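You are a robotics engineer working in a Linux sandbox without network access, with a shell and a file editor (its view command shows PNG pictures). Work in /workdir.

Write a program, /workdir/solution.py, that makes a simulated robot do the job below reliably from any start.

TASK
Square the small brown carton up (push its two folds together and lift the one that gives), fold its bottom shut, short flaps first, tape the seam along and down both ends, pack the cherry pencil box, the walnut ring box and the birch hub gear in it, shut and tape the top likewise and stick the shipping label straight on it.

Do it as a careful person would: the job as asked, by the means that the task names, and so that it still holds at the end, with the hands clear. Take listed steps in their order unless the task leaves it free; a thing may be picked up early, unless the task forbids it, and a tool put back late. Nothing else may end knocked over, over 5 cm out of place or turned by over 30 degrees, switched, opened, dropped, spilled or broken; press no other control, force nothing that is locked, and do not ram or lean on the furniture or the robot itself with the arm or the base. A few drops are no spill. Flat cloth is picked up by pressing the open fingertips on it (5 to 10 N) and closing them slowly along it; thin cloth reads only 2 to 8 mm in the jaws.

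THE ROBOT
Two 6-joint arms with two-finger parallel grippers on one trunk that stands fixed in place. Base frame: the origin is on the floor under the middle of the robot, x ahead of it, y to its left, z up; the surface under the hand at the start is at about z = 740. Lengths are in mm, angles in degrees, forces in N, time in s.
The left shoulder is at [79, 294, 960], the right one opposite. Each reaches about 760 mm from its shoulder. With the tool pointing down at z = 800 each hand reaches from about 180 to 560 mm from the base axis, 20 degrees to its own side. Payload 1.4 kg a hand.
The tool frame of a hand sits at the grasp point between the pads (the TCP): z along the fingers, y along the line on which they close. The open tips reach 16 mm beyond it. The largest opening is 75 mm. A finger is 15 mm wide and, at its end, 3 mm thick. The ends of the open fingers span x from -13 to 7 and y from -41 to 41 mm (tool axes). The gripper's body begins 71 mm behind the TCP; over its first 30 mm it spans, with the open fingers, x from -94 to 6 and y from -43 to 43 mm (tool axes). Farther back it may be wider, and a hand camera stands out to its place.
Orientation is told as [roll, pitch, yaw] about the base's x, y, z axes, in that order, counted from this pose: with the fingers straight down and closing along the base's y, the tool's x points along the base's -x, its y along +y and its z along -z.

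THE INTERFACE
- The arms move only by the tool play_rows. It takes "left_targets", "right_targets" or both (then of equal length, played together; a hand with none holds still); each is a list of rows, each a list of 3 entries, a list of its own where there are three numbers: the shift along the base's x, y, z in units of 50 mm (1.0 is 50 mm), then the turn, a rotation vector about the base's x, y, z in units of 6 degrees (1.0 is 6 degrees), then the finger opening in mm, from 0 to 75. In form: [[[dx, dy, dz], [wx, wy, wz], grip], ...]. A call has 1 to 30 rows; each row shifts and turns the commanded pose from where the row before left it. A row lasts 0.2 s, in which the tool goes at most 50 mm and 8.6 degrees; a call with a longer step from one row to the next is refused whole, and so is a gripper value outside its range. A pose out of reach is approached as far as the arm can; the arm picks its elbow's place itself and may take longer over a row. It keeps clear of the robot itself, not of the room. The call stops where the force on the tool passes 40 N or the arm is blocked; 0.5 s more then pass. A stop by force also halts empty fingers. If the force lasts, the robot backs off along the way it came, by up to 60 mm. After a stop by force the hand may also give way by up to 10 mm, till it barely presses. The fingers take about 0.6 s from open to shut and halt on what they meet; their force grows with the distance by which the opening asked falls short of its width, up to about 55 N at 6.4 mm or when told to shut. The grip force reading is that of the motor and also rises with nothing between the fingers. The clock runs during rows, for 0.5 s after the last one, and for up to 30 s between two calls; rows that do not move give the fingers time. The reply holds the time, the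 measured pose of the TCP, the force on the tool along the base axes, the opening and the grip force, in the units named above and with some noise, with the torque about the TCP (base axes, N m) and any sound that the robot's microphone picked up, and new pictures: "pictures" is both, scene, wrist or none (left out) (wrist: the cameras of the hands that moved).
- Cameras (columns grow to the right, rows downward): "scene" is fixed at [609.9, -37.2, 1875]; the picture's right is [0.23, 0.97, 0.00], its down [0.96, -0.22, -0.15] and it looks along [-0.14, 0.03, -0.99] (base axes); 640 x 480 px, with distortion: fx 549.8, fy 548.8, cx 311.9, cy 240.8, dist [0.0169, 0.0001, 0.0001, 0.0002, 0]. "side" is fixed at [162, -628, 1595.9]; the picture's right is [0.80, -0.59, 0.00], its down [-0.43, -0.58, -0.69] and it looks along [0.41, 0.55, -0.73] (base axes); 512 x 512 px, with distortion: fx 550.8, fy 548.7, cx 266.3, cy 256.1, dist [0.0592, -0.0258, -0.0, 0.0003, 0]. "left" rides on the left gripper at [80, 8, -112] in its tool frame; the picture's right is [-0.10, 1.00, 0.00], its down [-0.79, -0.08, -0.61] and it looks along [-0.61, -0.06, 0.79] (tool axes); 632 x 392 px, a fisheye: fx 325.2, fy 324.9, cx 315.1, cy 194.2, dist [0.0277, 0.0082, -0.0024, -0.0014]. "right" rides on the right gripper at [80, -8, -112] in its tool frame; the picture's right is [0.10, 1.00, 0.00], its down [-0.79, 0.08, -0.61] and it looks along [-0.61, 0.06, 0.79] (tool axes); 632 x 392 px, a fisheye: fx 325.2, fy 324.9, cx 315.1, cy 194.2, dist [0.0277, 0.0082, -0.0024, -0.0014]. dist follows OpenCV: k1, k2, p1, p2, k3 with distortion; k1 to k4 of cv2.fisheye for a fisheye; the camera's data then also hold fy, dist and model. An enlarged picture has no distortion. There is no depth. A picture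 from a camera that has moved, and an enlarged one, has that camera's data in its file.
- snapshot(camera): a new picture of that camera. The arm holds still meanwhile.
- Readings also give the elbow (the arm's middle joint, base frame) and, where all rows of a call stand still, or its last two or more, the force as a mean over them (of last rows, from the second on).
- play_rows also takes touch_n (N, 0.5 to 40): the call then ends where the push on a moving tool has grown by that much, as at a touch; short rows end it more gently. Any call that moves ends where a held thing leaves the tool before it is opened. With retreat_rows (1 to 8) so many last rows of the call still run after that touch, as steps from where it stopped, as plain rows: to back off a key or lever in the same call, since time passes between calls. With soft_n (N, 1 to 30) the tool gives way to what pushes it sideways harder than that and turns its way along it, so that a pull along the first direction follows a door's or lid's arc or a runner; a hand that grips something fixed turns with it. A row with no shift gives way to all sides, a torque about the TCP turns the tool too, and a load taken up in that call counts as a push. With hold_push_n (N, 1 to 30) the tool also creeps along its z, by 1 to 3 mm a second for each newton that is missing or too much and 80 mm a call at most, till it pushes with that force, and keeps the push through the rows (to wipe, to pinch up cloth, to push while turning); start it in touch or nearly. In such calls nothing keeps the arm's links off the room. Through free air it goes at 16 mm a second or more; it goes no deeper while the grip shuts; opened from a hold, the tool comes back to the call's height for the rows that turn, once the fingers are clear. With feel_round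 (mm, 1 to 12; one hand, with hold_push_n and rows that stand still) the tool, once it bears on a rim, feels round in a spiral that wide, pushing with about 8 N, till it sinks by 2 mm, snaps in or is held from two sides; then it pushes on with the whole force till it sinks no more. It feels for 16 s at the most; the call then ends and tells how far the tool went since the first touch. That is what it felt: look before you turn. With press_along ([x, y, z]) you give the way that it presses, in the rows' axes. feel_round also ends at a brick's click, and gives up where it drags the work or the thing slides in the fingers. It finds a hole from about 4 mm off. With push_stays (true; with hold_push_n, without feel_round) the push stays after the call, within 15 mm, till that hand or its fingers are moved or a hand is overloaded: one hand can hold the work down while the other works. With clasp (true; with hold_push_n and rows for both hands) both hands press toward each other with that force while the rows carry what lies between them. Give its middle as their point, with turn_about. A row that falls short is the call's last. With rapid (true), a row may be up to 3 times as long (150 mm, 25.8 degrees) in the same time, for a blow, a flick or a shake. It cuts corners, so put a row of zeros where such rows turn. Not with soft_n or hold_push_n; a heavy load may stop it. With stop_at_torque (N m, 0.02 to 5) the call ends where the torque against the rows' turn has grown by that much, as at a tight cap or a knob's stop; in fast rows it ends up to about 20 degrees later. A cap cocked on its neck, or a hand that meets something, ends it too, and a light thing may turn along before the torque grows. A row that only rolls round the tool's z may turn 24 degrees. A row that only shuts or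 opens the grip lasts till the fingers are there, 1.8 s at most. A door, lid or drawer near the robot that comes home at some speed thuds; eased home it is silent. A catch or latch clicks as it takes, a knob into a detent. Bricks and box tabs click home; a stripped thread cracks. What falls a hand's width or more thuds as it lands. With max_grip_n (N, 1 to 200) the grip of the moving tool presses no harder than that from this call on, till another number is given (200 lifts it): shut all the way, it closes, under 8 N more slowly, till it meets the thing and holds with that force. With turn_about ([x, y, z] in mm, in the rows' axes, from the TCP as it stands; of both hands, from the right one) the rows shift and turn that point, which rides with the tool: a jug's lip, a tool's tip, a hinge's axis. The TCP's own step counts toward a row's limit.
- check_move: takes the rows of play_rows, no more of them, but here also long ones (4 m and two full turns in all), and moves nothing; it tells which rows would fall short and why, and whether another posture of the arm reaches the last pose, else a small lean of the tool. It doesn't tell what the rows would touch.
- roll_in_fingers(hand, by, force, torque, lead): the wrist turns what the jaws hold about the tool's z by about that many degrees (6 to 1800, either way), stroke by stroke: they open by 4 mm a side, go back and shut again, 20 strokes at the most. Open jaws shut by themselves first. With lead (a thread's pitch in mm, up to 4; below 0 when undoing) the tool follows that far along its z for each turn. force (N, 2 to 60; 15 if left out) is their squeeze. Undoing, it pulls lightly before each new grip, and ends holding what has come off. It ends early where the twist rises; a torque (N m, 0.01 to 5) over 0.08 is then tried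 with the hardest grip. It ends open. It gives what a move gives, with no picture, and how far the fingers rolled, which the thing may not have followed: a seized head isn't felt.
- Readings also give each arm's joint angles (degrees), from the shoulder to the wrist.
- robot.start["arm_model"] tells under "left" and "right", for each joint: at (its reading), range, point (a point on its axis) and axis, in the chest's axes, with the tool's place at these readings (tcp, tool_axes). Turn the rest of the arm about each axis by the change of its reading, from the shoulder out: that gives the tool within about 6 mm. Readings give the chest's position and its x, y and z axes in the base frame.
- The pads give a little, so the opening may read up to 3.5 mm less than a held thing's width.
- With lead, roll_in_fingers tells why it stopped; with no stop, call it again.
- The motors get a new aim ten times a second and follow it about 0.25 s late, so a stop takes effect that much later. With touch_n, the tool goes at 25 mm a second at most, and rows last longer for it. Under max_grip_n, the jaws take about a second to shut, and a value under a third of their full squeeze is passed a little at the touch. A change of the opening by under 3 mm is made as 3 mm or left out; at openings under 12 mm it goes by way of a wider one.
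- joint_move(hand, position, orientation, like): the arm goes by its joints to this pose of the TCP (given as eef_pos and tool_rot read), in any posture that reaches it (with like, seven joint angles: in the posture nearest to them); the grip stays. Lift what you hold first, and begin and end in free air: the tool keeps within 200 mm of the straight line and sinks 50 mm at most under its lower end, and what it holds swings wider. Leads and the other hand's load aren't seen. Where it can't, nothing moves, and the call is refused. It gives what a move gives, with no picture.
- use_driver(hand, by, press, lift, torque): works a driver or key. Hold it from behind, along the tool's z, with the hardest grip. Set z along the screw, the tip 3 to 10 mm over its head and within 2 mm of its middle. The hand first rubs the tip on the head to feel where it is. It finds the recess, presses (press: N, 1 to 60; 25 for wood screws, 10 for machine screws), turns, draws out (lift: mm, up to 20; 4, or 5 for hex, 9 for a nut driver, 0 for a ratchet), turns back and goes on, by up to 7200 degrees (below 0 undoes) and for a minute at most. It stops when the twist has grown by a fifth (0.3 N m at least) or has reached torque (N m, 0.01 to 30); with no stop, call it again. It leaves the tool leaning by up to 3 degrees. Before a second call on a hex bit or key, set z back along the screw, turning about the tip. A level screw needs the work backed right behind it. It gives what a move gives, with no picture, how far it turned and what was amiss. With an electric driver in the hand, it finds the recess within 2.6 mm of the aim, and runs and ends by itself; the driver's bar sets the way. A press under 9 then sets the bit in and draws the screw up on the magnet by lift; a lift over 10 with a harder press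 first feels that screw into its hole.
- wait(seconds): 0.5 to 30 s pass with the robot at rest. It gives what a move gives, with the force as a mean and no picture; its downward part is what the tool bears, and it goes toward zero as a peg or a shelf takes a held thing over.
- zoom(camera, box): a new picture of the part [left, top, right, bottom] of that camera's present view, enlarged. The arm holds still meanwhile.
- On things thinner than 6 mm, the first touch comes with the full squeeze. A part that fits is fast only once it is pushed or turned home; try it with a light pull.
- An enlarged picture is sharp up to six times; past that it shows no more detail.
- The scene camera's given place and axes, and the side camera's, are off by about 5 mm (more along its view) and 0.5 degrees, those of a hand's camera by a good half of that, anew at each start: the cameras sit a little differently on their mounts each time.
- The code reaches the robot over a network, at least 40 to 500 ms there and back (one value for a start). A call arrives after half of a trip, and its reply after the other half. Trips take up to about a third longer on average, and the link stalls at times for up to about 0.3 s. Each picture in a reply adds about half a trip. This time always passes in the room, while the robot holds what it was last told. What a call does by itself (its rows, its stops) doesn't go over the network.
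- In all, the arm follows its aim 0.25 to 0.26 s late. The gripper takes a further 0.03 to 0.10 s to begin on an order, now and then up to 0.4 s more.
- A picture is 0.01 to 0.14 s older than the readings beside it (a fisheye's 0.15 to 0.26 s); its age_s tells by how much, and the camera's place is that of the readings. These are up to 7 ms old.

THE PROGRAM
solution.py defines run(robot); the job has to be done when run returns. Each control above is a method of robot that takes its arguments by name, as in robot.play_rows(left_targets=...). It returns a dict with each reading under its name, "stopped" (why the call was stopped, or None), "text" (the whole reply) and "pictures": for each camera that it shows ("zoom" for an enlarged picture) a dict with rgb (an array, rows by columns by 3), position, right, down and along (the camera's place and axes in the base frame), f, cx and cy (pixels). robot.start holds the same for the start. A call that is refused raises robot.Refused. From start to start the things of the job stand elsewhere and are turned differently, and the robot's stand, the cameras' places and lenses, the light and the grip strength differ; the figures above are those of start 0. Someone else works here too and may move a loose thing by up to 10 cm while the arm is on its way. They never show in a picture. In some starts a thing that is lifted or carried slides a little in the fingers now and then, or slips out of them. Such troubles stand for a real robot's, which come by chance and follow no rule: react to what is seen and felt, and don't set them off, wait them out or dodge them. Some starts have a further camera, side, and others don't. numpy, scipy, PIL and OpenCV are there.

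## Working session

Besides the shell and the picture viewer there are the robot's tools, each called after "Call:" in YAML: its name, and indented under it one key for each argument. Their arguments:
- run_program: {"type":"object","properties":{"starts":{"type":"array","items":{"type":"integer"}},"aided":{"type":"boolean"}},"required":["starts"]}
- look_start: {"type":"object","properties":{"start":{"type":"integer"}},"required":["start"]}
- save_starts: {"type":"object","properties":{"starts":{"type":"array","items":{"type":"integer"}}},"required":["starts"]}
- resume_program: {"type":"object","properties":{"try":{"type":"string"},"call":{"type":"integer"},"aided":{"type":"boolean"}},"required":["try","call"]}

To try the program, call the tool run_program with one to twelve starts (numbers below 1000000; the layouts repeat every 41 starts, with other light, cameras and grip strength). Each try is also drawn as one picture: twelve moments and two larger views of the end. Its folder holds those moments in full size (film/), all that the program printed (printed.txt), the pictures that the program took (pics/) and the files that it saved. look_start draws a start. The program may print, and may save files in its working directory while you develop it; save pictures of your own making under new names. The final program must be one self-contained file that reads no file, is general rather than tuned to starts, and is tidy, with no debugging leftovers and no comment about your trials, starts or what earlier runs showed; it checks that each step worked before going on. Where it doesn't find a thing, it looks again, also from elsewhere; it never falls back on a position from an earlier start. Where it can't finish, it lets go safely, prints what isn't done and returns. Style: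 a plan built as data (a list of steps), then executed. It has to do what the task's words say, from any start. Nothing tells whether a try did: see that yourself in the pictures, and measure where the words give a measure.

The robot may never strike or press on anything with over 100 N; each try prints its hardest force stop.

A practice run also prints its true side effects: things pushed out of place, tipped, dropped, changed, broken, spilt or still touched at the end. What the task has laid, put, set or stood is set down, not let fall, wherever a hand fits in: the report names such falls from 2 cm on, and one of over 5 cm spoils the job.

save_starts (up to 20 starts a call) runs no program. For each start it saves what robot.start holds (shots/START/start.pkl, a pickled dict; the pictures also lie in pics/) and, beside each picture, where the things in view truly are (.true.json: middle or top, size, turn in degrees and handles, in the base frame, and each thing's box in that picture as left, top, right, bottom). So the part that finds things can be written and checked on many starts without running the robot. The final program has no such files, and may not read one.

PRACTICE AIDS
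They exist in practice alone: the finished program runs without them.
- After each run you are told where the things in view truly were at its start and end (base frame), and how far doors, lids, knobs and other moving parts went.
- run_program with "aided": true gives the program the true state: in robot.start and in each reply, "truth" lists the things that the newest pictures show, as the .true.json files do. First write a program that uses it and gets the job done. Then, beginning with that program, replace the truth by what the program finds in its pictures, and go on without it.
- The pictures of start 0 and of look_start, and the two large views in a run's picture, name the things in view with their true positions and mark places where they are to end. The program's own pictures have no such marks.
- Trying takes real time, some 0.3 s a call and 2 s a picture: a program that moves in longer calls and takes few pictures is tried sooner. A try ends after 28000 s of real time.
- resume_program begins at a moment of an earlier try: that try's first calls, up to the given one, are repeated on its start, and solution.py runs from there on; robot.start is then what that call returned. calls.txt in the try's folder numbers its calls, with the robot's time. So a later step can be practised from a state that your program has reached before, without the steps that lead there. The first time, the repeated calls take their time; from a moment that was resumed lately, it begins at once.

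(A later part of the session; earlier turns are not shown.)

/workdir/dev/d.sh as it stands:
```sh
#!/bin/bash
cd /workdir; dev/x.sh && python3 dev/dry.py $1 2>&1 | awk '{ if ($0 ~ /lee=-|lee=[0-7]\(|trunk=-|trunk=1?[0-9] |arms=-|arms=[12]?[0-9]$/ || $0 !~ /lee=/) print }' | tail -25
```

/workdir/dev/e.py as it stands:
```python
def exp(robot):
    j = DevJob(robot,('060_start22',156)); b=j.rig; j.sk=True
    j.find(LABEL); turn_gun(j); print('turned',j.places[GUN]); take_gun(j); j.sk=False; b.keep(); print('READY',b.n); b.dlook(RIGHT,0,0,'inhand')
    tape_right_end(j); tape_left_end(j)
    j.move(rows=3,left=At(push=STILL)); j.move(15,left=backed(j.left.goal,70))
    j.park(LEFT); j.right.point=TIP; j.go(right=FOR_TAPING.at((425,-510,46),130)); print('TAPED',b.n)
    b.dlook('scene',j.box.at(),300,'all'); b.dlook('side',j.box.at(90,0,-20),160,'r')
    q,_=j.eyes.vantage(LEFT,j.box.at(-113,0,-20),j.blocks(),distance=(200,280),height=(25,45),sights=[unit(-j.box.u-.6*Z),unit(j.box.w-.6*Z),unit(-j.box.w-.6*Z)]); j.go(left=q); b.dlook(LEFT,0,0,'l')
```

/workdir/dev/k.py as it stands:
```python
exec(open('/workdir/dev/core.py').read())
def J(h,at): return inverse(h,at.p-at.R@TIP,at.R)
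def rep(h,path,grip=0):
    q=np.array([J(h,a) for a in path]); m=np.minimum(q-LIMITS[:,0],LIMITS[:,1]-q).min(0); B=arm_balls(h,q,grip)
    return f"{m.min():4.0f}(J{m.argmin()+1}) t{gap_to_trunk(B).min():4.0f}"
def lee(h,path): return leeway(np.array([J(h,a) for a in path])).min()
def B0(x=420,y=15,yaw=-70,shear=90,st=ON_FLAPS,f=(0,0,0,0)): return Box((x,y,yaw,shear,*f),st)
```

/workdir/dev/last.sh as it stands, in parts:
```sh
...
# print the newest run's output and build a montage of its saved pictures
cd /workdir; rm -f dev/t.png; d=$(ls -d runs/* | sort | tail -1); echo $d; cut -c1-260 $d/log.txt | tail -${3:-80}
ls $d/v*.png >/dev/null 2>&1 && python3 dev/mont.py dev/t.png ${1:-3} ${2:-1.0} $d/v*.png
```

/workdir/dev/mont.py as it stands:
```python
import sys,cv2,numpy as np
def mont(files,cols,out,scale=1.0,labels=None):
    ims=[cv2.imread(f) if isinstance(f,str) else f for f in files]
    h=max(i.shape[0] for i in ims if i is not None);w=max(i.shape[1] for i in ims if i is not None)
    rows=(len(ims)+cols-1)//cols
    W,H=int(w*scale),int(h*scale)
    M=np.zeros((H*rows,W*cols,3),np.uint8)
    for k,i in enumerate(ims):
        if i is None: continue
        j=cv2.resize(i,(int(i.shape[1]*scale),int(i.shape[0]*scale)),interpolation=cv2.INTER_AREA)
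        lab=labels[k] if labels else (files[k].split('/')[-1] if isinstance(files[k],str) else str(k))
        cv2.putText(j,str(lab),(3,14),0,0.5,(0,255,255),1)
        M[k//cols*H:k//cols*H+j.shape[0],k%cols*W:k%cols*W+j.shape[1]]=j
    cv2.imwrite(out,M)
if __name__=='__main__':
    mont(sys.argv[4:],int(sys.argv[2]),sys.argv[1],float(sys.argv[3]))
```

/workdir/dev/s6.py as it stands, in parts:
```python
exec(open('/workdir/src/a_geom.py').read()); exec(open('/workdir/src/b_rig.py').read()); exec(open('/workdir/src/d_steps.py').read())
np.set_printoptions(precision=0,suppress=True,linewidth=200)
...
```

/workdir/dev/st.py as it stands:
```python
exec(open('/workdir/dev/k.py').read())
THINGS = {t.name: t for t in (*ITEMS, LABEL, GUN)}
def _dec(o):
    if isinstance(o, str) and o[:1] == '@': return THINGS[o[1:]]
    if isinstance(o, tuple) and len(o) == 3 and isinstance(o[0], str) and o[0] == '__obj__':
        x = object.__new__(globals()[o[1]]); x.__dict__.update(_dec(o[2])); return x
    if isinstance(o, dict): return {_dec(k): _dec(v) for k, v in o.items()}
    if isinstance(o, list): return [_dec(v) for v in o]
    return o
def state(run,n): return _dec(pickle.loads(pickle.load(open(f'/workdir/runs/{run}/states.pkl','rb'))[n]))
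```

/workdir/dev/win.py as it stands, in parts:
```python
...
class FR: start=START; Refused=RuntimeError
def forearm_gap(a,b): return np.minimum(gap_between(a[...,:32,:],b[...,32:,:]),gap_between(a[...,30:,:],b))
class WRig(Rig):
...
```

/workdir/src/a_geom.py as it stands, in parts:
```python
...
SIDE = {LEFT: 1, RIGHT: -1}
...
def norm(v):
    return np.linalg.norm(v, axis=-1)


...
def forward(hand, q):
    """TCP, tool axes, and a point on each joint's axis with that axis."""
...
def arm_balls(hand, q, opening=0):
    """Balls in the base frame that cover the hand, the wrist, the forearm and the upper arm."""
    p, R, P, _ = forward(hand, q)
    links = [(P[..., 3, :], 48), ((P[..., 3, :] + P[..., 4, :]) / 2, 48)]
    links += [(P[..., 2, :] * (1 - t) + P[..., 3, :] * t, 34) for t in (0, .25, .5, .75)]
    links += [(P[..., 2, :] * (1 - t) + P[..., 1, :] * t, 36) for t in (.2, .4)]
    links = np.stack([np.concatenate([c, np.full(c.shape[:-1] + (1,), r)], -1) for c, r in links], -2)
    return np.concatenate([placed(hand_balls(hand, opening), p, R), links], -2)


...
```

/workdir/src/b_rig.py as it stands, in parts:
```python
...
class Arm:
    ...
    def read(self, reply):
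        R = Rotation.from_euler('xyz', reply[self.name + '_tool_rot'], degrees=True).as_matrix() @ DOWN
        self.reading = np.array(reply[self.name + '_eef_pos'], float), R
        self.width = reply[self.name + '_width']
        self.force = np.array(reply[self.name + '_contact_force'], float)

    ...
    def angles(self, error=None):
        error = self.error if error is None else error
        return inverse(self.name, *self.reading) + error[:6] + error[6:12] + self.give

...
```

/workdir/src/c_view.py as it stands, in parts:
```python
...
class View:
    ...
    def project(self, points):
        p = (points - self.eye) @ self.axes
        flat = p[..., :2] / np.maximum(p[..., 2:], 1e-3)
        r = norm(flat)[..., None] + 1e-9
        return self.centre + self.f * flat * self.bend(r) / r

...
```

Call:
resume_program:
  try: "060_start22"
  call: 156
  aided: true

```text
start 22: the program ran to its end; ended at 268 s after 1 calls; force stops 0; side effects: order carton back bottom is still touched; order carton front bottom is still touched; picture: runs/062_start22/film.png
truly, at the start (base frame, mm): small brown carton middle [445.0, 52.0, 742.0], turned -90.0 degrees; cherry pencil box middle [417.0, 385.0, 757.0], turned -13.0 degrees; small brown carton inside top [400.0, 52.0, 818.0], turned -90.0 degrees; walnut ring box middle [461.0, 268.0, 760.0], turned 17.0 degrees; birch hub gear middle [591.0, 228.0, 754.0], turned -50.0 degrees; shipping label middle [590.0, -333.0, 815.0], turned -90.0 degrees; small brown carton back bottom flap middle [356.0, -98.0, 751.0], turned to 0.0 degrees (shut 90.0, open 0.0); small brown carton right bottom flap middle [360.0, -133.0, 744.0], turned to -0.0 degrees (shut 90.0, open 0.0); small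 brown carton front bottom flap middle [356.0, 52.0, 742.0], turned to 0.0 degrees (shut 90.0, open 0.0); small brown carton back wall middle [445.0, -98.0, 751.0], turned to 178.0 degrees (shut 90.0, open 0.0); small brown carton left bottom flap middle [360.0, 87.0, 748.0], turned to 0.0 degrees (shut 90.0, open 0.0); small brown carton right wall middle [445.0, -133.0, 744.0], turned to 2.0 degrees (shut 90.0, open 0.0); small brown carton left wall middle [445.0, 87.0, 748.0], turned to 2.0 degrees (shut 90.0, open 0.0); small brown carton back top flap middle [534.0, -98.0, 751.0], turned to 0.0 degrees (shut 90.0, open 0.0); small brown carton right top flap middle [530.0, -133.0, 744.0], turned to -0.0 degrees (shut 90.0, open 0.0); small brown carton front top flap middle [534.0, 52.0, 742.0], turned to 0.0 degrees (shut 90.0, open 0.0)
truly, at the end (base frame, mm): small brown carton middle [382.0, -101.0, 866.0], turned -40.0 degrees; cherry pencil box middle [417.0, 385.0, 757.0], turned -13.0 degrees; small brown carton inside top [431.0, -42.0, 911.0], turned -40.0 degrees; walnut ring box middle [461.0, 268.0, 760.0], turned 17.0 degrees; birch hub gear middle [591.0, 228.0, 754.0], turned -50.0 degrees; shipping label middle [590.0, -333.0, 815.0], turned -90.0 degrees; small brown carton left bottom flap middle [376.0, 2.0, 913.0], turned to 90.0 degrees (shut 90.0, open 0.0); small brown carton front bottom flap middle [406.0, -71.0, 917.0], turned to 90.3 degrees (shut 90.0, open 0.0); small brown carton back bottom flap middle [461.0, -16.0, 917.0], turned to 90.3 degrees (shut 90.0, open 0.0); small brown carton right bottom flap middle [491.0, -90.0, 913.0], turned to 90.0 degrees (shut 90.0, open 0.0); small brown carton left wall middle [348.0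, 28.0, 866.0], turned to 87.5 degrees (shut 90.0, open 0.0); small brown carton back wall middle [485.0, 13.0, 866.0], turned to 92.5 degrees (shut 90.0, open 0.0); small brown carton right wall middle [520.0, -115.0, 866.0], turned to 87.5 degrees (shut 90.0, open 0.0); small brown carton left top flap middle [347.0, 29.0, 781.0], turned to -1.2 degrees (shut 90.0, open 0.0); small brown carton front top flap middle [383.0, -100.0, 778.0], turned to 1.9 degrees (shut 90.0, open 0.0); small brown carton right top flap middle [519.0, -115.0, 781.0], turned to 1.1 degrees (shut 90.0, open 0.0)
truly, parts that move: small brown carton back bottom flap turns from 90 (shut) to 0 (open) degrees: 0 at the start, 0 to 90.3 on the way, 90.3 at the end; small brown carton right bottom flap turns from 90 (shut) to 0 (open) degrees: -0 at the start, -0 to 90 on the way, 90 at the end; small brown carton front bottom flap turns from 90 (shut) to 0 (open) degrees: 0 at the start, 0 to 90.3 on the way, 90.3 at the end; small brown carton back wall turns from 90 (shut) to 0 (open) degrees: 178 at the start, 92.5 to 178 on the way, 92.5 at the end; small brown carton left bottom flap turns from 90 (shut) to 0 (open) degrees: 0 at the start, 0 to 90 on the way, 90 at the end; small brown carton right wall turns from 90 (shut) to 0 (open) degrees: 2 at the start, 2 to 87.5 on the way, 87.5 at the end; small brown carton left wall turns from 90 (shut) to 0 (open) degrees: 2 at the start, 2 to 87.5 on the way, 87.5 at the end; small brown carton back top flap turns from 90 (shut) to 0 (open) degrees: 0 at the start, 0 to 0 on the way, 0 at the end
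```

```bash
cd /workdir; sed -i "s/cut -c1-260 \$d\/log.txt/sed 's\/ [bflr]tf=[-0-9]*\/\/g; s\/ bw=[0-9]*\/\/; s\/ rw=[0-9]*\/\/' \$d\/log.txt | cut -c1-230/" dev/last.sh; cat dev/last.sh; dev/last.sh 4 0.7 120
```

```text
#!/bin/bash
# print the newest run's output and build a montage of its saved pictures
cd /workdir; rm -f dev/t.png; d=$(ls -d runs/* | sort | tail -1); echo $d; sed 's/ [bflr]tf=[-0-9]*//g; s/ bw=[0-9]*//; s/ rw=[0-9]*//' $d/log.txt | cut -c1-230 | tail -${3:-80}
ls $d/v*.png >/dev/null 2>&1 && python3 dev/mont.py dev/t.png ${1:-3} ${2:-1.0} $d/v*.png
runs/062_start22
[157] label False [ 590. -333.    0.] d=[0. 0. 0.] cnt=[[17, 9]] |s|=0.0 true [590.0, -333.0, 815.0] -90.0
ost recent call last):
  File "solution.py", line 1504, in run
    try: exp(robot)
         ~~~^^^^^^^
  File "solution.py", line 1508, in exp
    j.find(LABEL); turn_gun(j); print('turned',j.places[GUN]); take_gun(j); j.sk=False; b.keep(); print('READY',b.n); b.dlook(RIGHT,0,0,'inhand')
    ~~~~~~^^^^^^^
  File "solution.py", line 973, in find
    self.seek(thing.name, lambda views: self.fit_thing(views, thing), middle, thing.span + 240, hands, free)
    ~~~~~~~~~^^^^^^^^^^^^^^^^^^^^^^^^^^^^^^^^^^^^^^^^^^^^^^^^^^^^^^^^^^^^^^^^^^^^^^^^^^^^^^^^^^^^^^^^^^^^^^^
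  File "solution.py", line 969, in seek
    raise Fault(f'the {name} is not to be seen')
<run_path>.Fault: the label is not to be seen
```

View /workdir/dev/t.png

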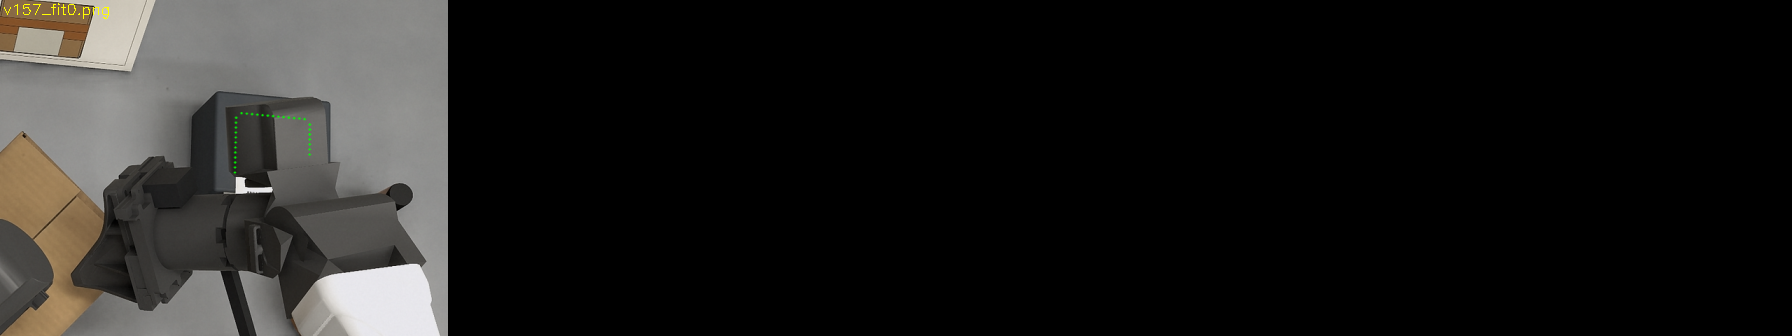

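```bash
cd /workdir; python3 - <<'E'
s=open('/workdir/src/a_geom.py').read()
s=s.replace("""    p, R, P, _ = forward(hand, q)
    links = [(P[..., 3, :], 48), ((P[..., 3, :] + P[..., 4, :]) / 2, 48)]
""","""    p, R, P, axes = forward(hand, q)
    links = [(P[..., 4, :] + 68 * SIDE[hand] * axes[..., 4, :], 42), (P[..., 3, :], 48), ((P[..., 3, :] + P[..., 4, :]) / 2, 48)]
""")
open('/workdir/src/a_geom.py','w').write(s)
E
sed -i 's/a\[...,:32,:\],b\[...,32:,:\]/a[...,:33,:],b[...,33:,:]/' dev/win.py
cat > /tmp/a.py <<'E'
exec(open('/workdir/dev/st.py').read())
d=pickle.load(open('/workdir/runs/062_start22/t157.pkl','rb')); from builtins import dict
d=_dec(d); v=object.__new__(View); v.__dict__.update(d['views'][0]); a=d['arms'][RIGHT]
im=v.rgb[:,:,::-1].copy()
for b in arm_balls(RIGHT,a.angles(),a.width): p=v.project(b[:3]); cv2.circle(im,(int(p[0]),int(p[1])),int(b[3]*v.f[0]/norm(b[:3]-v.eye)),(0,255,0),1)
cv2.imwrite('/workdir/dev/t.png',im)
E
python3 /tmp/a.py; sed -i 's/j.find(LABEL); turn_gun/j.park(RIGHT); j.find(LABEL); turn_gun/' dev/e.py; dev/d.sh
```

```text
(no output)
```

View /workdir/dev/t.png

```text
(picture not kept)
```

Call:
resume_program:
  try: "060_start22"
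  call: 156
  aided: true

```text
start 22: the program ran to its end; ended at 409 s after 84 calls; force stops 0; side effects: order gun is still touched; picture: runs/063_start22/film.png
truly, at the start (base frame, mm): small brown carton middle [445.0, 52.0, 742.0], turned -90.0 degrees; cherry pencil box middle [417.0, 385.0, 757.0], turned -13.0 degrees; small brown carton inside top [400.0, 52.0, 818.0], turned -90.0 degrees; walnut ring box middle [461.0, 268.0, 760.0], turned 17.0 degrees; birch hub gear middle [591.0, 228.0, 754.0], turned -50.0 degrees; shipping label middle [590.0, -333.0, 815.0], turned -90.0 degrees; small brown carton back bottom flap middle [356.0, -98.0, 751.0], turned to 0.0 degrees (shut 90.0, open 0.0); small brown carton right bottom flap middle [360.0, -133.0, 744.0], turned to -0.0 degrees (shut 90.0, open 0.0); small brown carton front bottom flap middle [356.0, 52.0, 742.0], turned to 0.0 degrees (shut 90.0, open 0.0); small brown carton back wall middle [445.0, -98.0, 751.0], turned to 178.0 degrees (shut 90.0, open 0.0); small brown carton left bottom flap middle [360.0, 87.0, 748.0], turned to 0.0 degrees (shut 90.0, open 0.0); small brown carton right wall middle [445.0, -133.0, 744.0], turned to 2.0 degrees (shut 90.0, open 0.0); small brown carton left wall middle [445.0, 87.0, 748.0], turned to 2.0 degrees (shut 90.0, open 0.0); small brown carton back top flap middle [534.0, -98.0, 751.0], turned to 0.0 degrees (shut 90.0, open 0.0); small brown carton right top flap middle [530.0, -133.0, 744.0], turned to -0.0 degrees (shut 90.0, open 0.0); small brown carton front top flap middle [534.0, 52.0, 742.0], turned to 0.0 degrees (shut 90.0, open 0.0)
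truly, at the end (base frame, mm): small brown carton middle [397.0, -100.0, 866.0], turned -35.0 degrees; cherry pencil box middle [417.0, 385.0, 757.0], turned -13.0 degrees; small brown carton inside top [442.0, -37.0, 911.0], turned -35.0 degrees; walnut ring box middle [461.0, 268.0, 760.0], turned 17.0 degrees; birch hub gear middle [591.0, 228.0, 754.0], turned -50.0 degrees; shipping label middle [590.0, -333.0, 815.0], turned -90.0 degrees; red tape gun middle [427.0, -511.0, 894.0], turned 46.0 degrees; small brown carton left bottom flap middle [383.0, 3.0, 913.0], turned to 90.0 degrees (shut 90.0, open 0.0); small brown carton left wall middle [353.0, 26.0, 866.0], turned to 87.6 degrees (shut 90.0, open 0.0); small brown carton back bottom flap middle [469.0, -9.0, 917.0], turned to 90.3 degrees (shut 90.0, open 0.0); small brown carton front bottom flap middle [419.0, -69.0, 917.0], turned to 90.2 degrees (shut 90.0, open 0.0); small brown carton left top flap middle [353.0, 26.0, 782.0], turned to -1.1 degrees (shut 90.0, open 0.0); small brown carton back wall middle [491.0, 22.0, 866.0], turned to 92.4 degrees (shut 90.0, open 0.0); walnut divider middle [445.0, -795.0, 786.0], turned 0.0 degrees; divider stand middle [445.0, -795.0, 749.0], turned -90.0 degrees; small brown carton right bottom flap middle [505.0, -81.0, 913.0], turned to 90.0 degrees (shut 90.0, open 0.0)
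truly, parts that move: small brown carton back bottom flap turns from 90 (shut) to 0 (open) degrees: 0 at the start, 0 to 90.3 on the way, 90.3 at the end; small brown carton right bottom flap turns from 90 (shut) to 0 (open) degrees: -0 at the start, -0 to 90 on the way, 90 at the end; small brown carton front bottom flap turns from 90 (shut) to 0 (open) degrees: 0 at the start, 0 to 90.3 on the way, 90.2 at the end; small brown carton back wall turns from 90 (shut) to 0 (open) degrees: 178 at the start, 92.4 to 178 on the way, 92.4 at the end; small brown carton left bottom flap turns from 90 (shut) to 0 (open) degrees: 0 at the start, 0 to 90 on the way, 90 at the end; small brown carton right wall turns from 90 (shut) to 0 (open) degrees: 2 at the start, 2 to 87.6 on the way, 87.6 at the end; small brown carton left wall turns from 90 (shut) to 0 (open) degrees: 2 at the start, 2 to 87.6 on the way, 87.6 at the end; small brown carton back top flap turns from 90 (shut) to 0 (open) degrees: 0 at the start, 0 to 0 on the way, 0 at the end
```

```bash
cd /workdir; dev/last.sh 5 0.6 120
```

```text
runs/063_start22
[159] label True [ 585.4 -334.    -0.1] d=[-4.6 -1.  -0.1] cnt=[[66, 66]] |s|=0.0 true [590.0, -333.0, 815.0] -90.0
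[163] tape gun True [ 434.7 -449.8   11. ] d=[-4.3 -0.8  1. ] cnt=[[55, 48], [71, 71]] |s|=1.6 true [439.0, -449.0, 769.0] 10.0
turned [ 424. -464.   34.]
[178] tape gun True [ 423.1 -463.2   34.2] d=[-0.9  0.8  0.2] cnt=[[44, 43], [90, 85]] |s|=0.6 true [428.0, -463.0, 769.0] 33.0
READY 185
   beyond -1.1097775088664663 [ 0.9 -0.6 -3.5]
   [195] >> ['heard: rip, rip'] None
[196] wall [125.7  -2.  -14.2] er [-0.5  0.6 -0.3] F [ 4.5  0.5 -7.5]
[200] over [104.2  -0.4  10.9] er [-0.4  0.1  0. ] F [ 5.3  4.1 -0.6]
   [201] >> ['heard: rip'] None
   beyond 2.0030050312821004 [ 2.4 -1.8 -2. ]
   [203] >> ['heard: rip'] None
[204] top [63.6  3.2 14.1] er [ 0.8 -2.9 -1.2] F [4.  2.4 7.2]
    C [383.0, -99.0, 866.0] yaw -40.0 tilt 90 bbf=90 fbf=90 lbf=90 rbf=90 lw=88
   [211] >> ['heard: rip, rip, rip'] None
[212] end [-102.    -3.4   14.2] er [-0.2 -0.5  0.2] F [ 2.2 -2.5  1.4]
[216] round [-129.4   -2.5  -13.6] er [ 0.2  0.9 -0.2] F [-0.1 -0.6 -2.2]
   [217] >> ['heard: rip'] None
   beyond 4.755413473924171 [ 1.4 -5.7 -0.7]
[218] left [-125.    -3.5   -9.7] er [-0.6 -0.8 -0.3] F [-5.9  1.2 -3.7]
    C [395.0, -100.0, 867.0] yaw -36.0 tilt 90 bbf=90 fbf=90 lbf=90 rbf=90 lw=88
   [221] >> ['heard: rip'] None
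[222] down [-124.2   -3.5  -49.4] er [-0.3 -0.4  0.1] F [-5.5 -1.2 -1.6]
[225] 42 [-123.5   -3.2  -51.1] er [-0.1 -0.6 -0.1] F [-6.8  3.8 -5. ]
   [226] >> ['heard: snap'] None
[227] 33 [-125.9   -1.7  -52.3] er [ 0.1 -0.9 -0.1] F [-2.5  0.1 -5.8]
[229] 22 [-141.3   -0.3  -52.6] er [0.1 0.3 0.6] F [-0.9  0.  -6.6]
    C [397.0, -100.0, 867.0] yaw -35.0 tilt 90 bbf=90 fbf=90 lbf=90 rbf=90 lw=88
TAPED 236
```

View /workdir/dev/t.png

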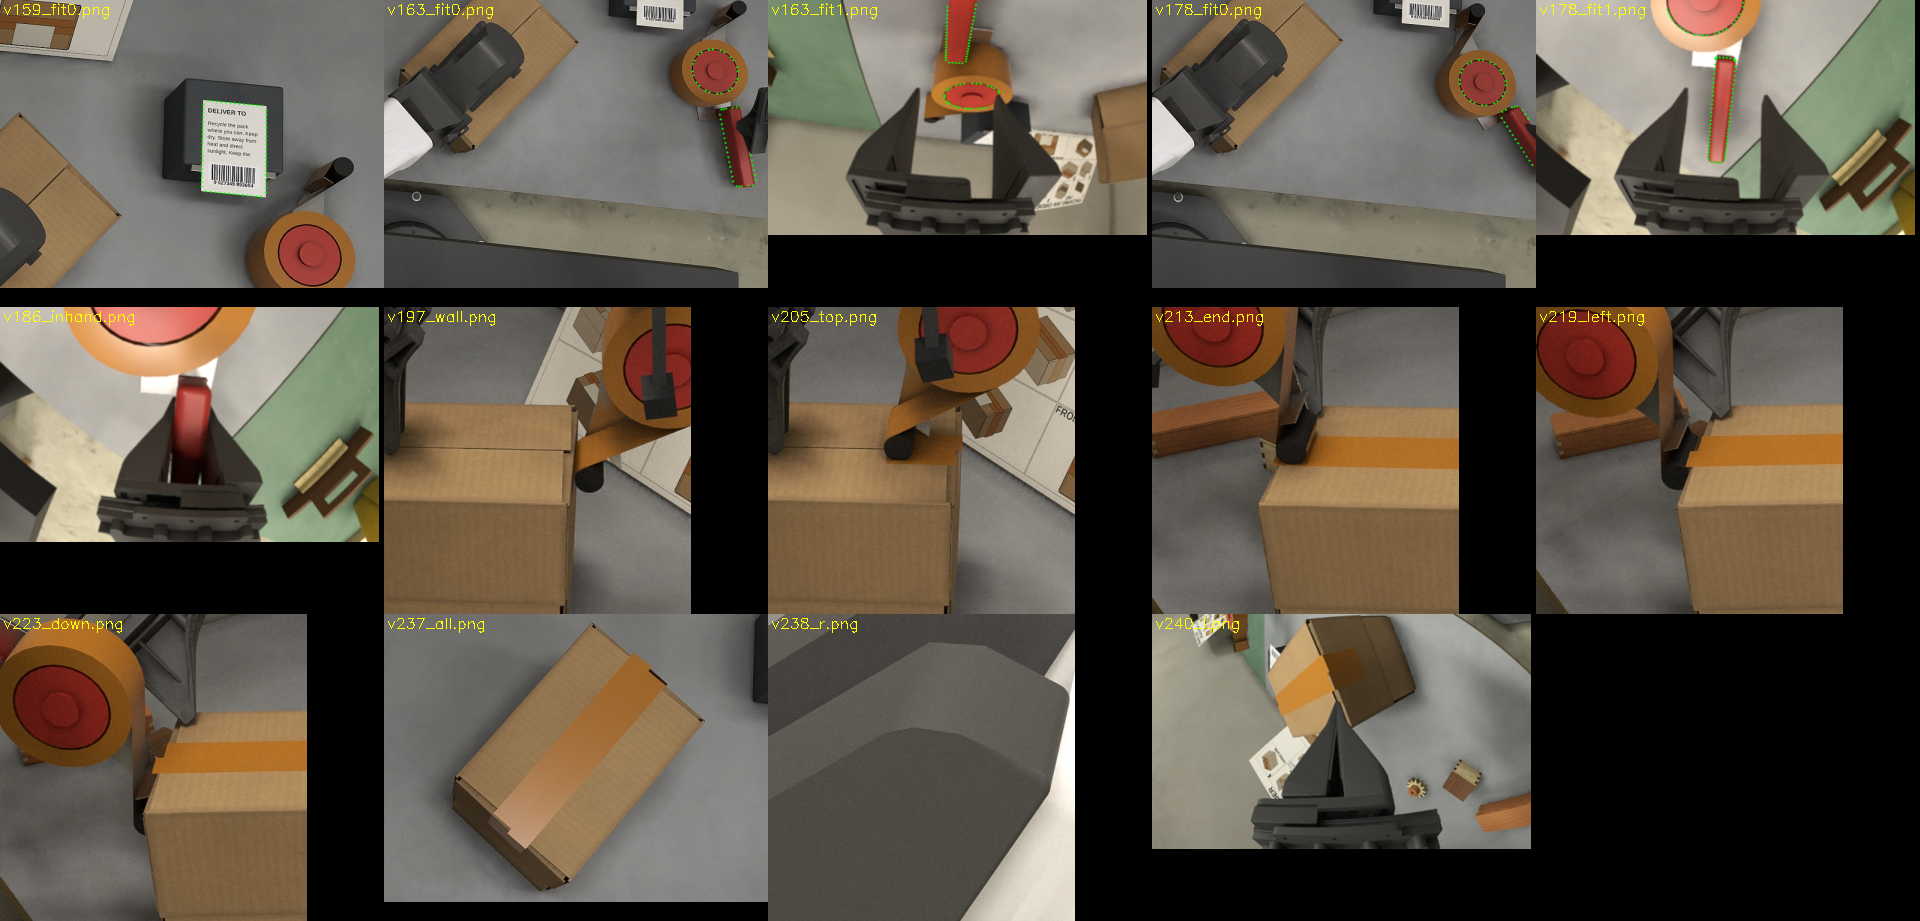

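```bash
cd /workdir; wc -l src/*.py dev/harness.py dev/e.py; cat src/a_geom.py src/a_solid.py
```

```text
  178 src/a_geom.py
   37 src/a_solid.py
  263 src/b_rig.py
  314 src/c_view.py
   63 src/d_box.py
   33 src/d_things.py
  165 src/e_job.py
  101 src/f_form.py
  141 src/g_flaps.py
   94 src/h_tape.py
  116 dev/harness.py
    8 dev/e.py
 1513 total
import copy
import itertools
import time

import cv2
import numpy as np
from scipy import linalg, ndimage, optimize
from scipy.spatial.transform import Rotation

# ----------------------------------------------------------------------------- geometry

HANDS = LEFT, RIGHT = 'left', 'right'
SIDE = {LEFT: 1, RIGHT: -1}
OTHER = {LEFT: RIGHT, RIGHT: LEFT}
X, Y, Z = np.eye(3)
DOWN = np.diag([-1.0, 1.0, -1.0])
LEVEL, STILL = X + Y, np.zeros(3)
TABLE = 740.0


def vec(*x):
    return np.array(x, float)


def sin(a):
    return np.sin(np.radians(a))


def cos(a):
    return np.cos(np.radians(a))


def tan(a):
    return np.tan(np.radians(a))


def atan2(y, x):
    return np.degrees(np.arctan2(y, x))


def wrap(a, period=360):
    return (a + period / 2) % period - period / 2


def norm(v):
    return np.linalg.norm(v, axis=-1)


def unit(v):
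    return np.asarray(v, float) / norm(v)[..., None]


def turn(v):
    """Rotation matrix of a rotation vector in degrees."""
    return Rotation.from_rotvec(v, degrees=True).as_matrix()


def turn_of(R):
    return Rotation.from_matrix(R).as_rotvec(degrees=True)


def heading(yaw):
    return np.stack([cos(yaw), sin(yaw), 0 * sin(yaw)], -1)


def yaw_of(v):
    return atan2(v[1], v[0])


def aim(z, x):
    """Tool axes with the fingers along z and the camera toward x."""
    z = unit(z)
    x = unit(x - z * (x * z).sum(-1, keepdims=True))
    return np.stack([x, np.cross(z, x), z], -1)


def tool(yaw, lean=0, roll=0):
    """Fingers down, leant toward the heading yaw, then rolled about themselves."""
    return turn(yaw * Z) @ turn(-lean * Y) @ DOWN @ turn(roll * Z)


# ----------------------------------------------------------------------------- the arms

TIP = vec(-3, 0, 16)
UPPER, FORE, FORE_BEND, WRIST, HAND, OFFSET = 264.0, 252.24, 13.76, 74.0, 166.3, 44.0
LIMITS = np.array([[-148, 173], [-88, 118], [20, 175], [-88, 88], [2, 178], [-118, 118]])


def inverse(hand, p, R):
    """Joint angles for TCP poses (any leading shape); the elbow reads straight where out of reach."""
    s = SIDE[hand]
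    x, z = R[..., 0], R[..., 2]
    w = p - HAND * z - OFFSET * x - vec(60, 300 * s, 960)
    az = atan2(w[..., 1], w[..., 0])
    pitch = atan2(-z[..., 2], z[..., 0] * cos(az) + z[..., 1] * sin(az))
    out = np.hypot(w[..., 0], w[..., 1]) - 20 - WRIST * cos(pitch)
    up = w[..., 2] + WRIST * sin(pitch)
    c = (out ** 2 + up ** 2 - UPPER ** 2 - FORE ** 2) / (2 * UPPER * FORE)
    bend = np.degrees(np.arccos(np.clip(c, -1, 1)))
    q2 = atan2(out, up) - atan2(FORE * sin(bend), UPPER + FORE * cos(bend))
    q3 = bend + FORE_BEND - 50 * np.maximum(c - 1, 0)
    q5 = 90 + s * np.degrees(np.arcsin(np.clip(z[..., 1] * cos(az) - z[..., 0] * sin(az), -1, 1)))
    n = np.stack([sin(pitch) * cos(az), sin(pitch) * sin(az), cos(pitch)], -1)
    q6 = -s * atan2((x * np.cross(n, z)).sum(-1), -(x * n).sum(-1))
    return np.stack([-s * az, q2, q3, wrap(pitch - q2 - q3 + 90), q5, q6], -1)


def forward(hand, q):
    """TCP, tool axes, and a point on each joint's axis with that axis."""
    s = SIDE[hand]
    q = np.asarray(q, float)[..., None]
    q1, q2, q3, q4, q5, q6 = (q[..., k, :] for k in range(6))
    out = cos(q1) * X - s * sin(q1) * Y
    side = np.cross(Z, out)
    pitch = q2 + q3 + q4 - 90
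    link, n = cos(pitch) * out - sin(pitch) * Z, sin(pitch) * out + cos(pitch) * Z
    base = vec(60, 300 * s, 960) + 0 * out
    shoulder = base + 20 * out
    elbow = shoulder + UPPER * (sin(q2) * out + cos(q2) * Z)
    wrist = elbow + FORE * (sin(q2 + q3 - FORE_BEND) * out + cos(q2 + q3 - FORE_BEND) * Z)
    centre = wrist + WRIST * link
    z = sin(q5) * link - s * cos(q5) * side
    x = -cos(q6) * n - s * sin(q6) * np.cross(n, z)
    return (centre + HAND * z + OFFSET * x, np.stack([x, np.cross(z, x), z], -1),
            np.stack([base, shoulder, elbow, wrist, centre, centre], -2),
            np.stack([-s * Z + 0 * out, side, side, side, s * n, -s * z], -2))


def leeway(q):
    """Degrees left to the nearest joint limit."""
    return np.minimum(q - LIMITS[:, 0], LIMITS[:, 1] - q).min(-1)


def hand_balls(hand, opening):
    """Balls (x, y, z, radius) in tool axes that cover the gripper and its camera."""
    finger = [(-3, 2, 10, 6), (-8, 4, -8, 11), (-12, 7, -32, 17), (-38, 7, -45, 14),
              (-12, 9, -58, 18), (-44, 9, -60, 16), (-74, 9, -62, 13)]
    balls = [(x, s * (y + opening / 2), z, r) for x, y, z, r in finger for s in (-1, 1)]
    balls += [(x, y, -86, 17) for x in (-79, -44, -9) for y in (-28, 0, 28)]
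    balls += [(-44, 0, -118, 31), (-44, 0, -145, 33), (-44, 0, -170, 42)]
    balls += [(x, 8 * SIDE[hand], -120, r) for x, r in ((10, 8), (35, 8), (58, 8), (86, 19))]
    return np.array(balls, float)


def placed(balls, p, R):
    centres = p[..., None, :] + balls[:, :3] @ np.swapaxes(R, -1, -2)
    return np.concatenate([centres, np.broadcast_to(balls[:, 3:], centres.shape[:-1] + (1,))], -1)


def arm_balls(hand, q, opening=0):
    """Balls in the base frame that cover the hand, the wrist, the forearm and the upper arm."""
    p, R, P, axes = forward(hand, q)
    links = [(P[..., 4, :] + 68 * SIDE[hand] * axes[..., 4, :], 42), (P[..., 3, :], 48), ((P[..., 3, :] + P[..., 4, :]) / 2, 48)]
    links += [(P[..., 2, :] * (1 - t) + P[..., 3, :] * t, 34) for t in (0, .25, .5, .75)]
    links += [(P[..., 2, :] * (1 - t) + P[..., 1, :] * t, 36) for t in (.2, .4)]
    links = np.stack([np.concatenate([c, np.full(c.shape[:-1] + (1,), r)], -1) for c, r in links], -2)
    return np.concatenate([placed(hand_balls(hand, opening), p, R), links], -2)


def gap_to_box(balls, low, high, origin=np.zeros(3), axes=np.eye(3)):
    p = (balls[..., :3] - origin) @ axes
    d = np.maximum(np.asarray(low) - p, p - np.asarray(high))
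    return (norm(np.maximum(d, 0)) + np.minimum(d.max(-1), 0) - balls[..., 3]).min(-1)


def gap_between(a, b):
    d = norm(a[..., :, None, :3] - b[..., None, :, :3]) - a[..., :, None, 3] - b[..., None, :, 3]
    return d.min((-1, -2))


def gap_to_trunk(balls):
    gap = gap_to_box(balls, (-80, -440, 790), (163, 440, 850))
    for x, y, r in ((-45, 0, 30), (60, 300, 60), (60, -300, 60)):
        top = np.inf if y == 0 else 965
        d = np.hypot(np.hypot(balls[..., 0] - x, balls[..., 1] - y), np.maximum(balls[..., 2] - top, 0))
        gap = np.minimum(gap, (d - r - balls[..., 3]).min(-1))
    return gap



class Block:
    """A cuboid: its middle, its size and its axes."""

    def __init__(self, c, size, axes=np.eye(3)):
        self.c, self.half, self.axes = np.asarray(c, float), np.asarray(size, float) / 2, axes

    def points(self, local):
        """Base-frame points from coordinates that run from -1 to 1."""
        return self.c + (local * self.half) @ self.axes.T

    def gap(self, balls):
        return gap_to_box(balls, -self.half, self.half, self.c, self.axes)

    def depth(self, eye, rays):
        """How far along each ray the block begins; infinite where the ray misses it."""
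        with np.errstate(divide='ignore', invalid='ignore'):
            ends = (np.array([-self.half, self.half])[:, None] - (eye - self.c) @ self.axes) / (rays @ self.axes)
        near, far = ends.min(0).max(-1), ends.max(0).min(-1)
        return np.where((near < far) & (far > 0), near, np.inf)


def lying(x, y, yaw, size, foot=TABLE):
    return Block((x, y, foot + size[2] / 2), size, turn(yaw * Z))


def drum(c, radius, height, axes=np.eye(3), n=6):
    """An upright cylinder, as blocks that cross at its axis."""
    size = 2 * radius * vec(cos(90 / n), sin(90 / n), 0) * 1.02 + height * Z
    return [Block(c, size, axes @ turn(180 * k / n * Z)) for k in range(n)]


def set_down(blocks, x, y, yaw):
    """Blocks that are given in a thing's own axes, for that thing lying on the table."""
    axes = turn(yaw * Z)
    return [Block(vec(x, y, TABLE) + axes @ b.c, 2 * b.half, axes @ b.axes) for b in blocks]
```

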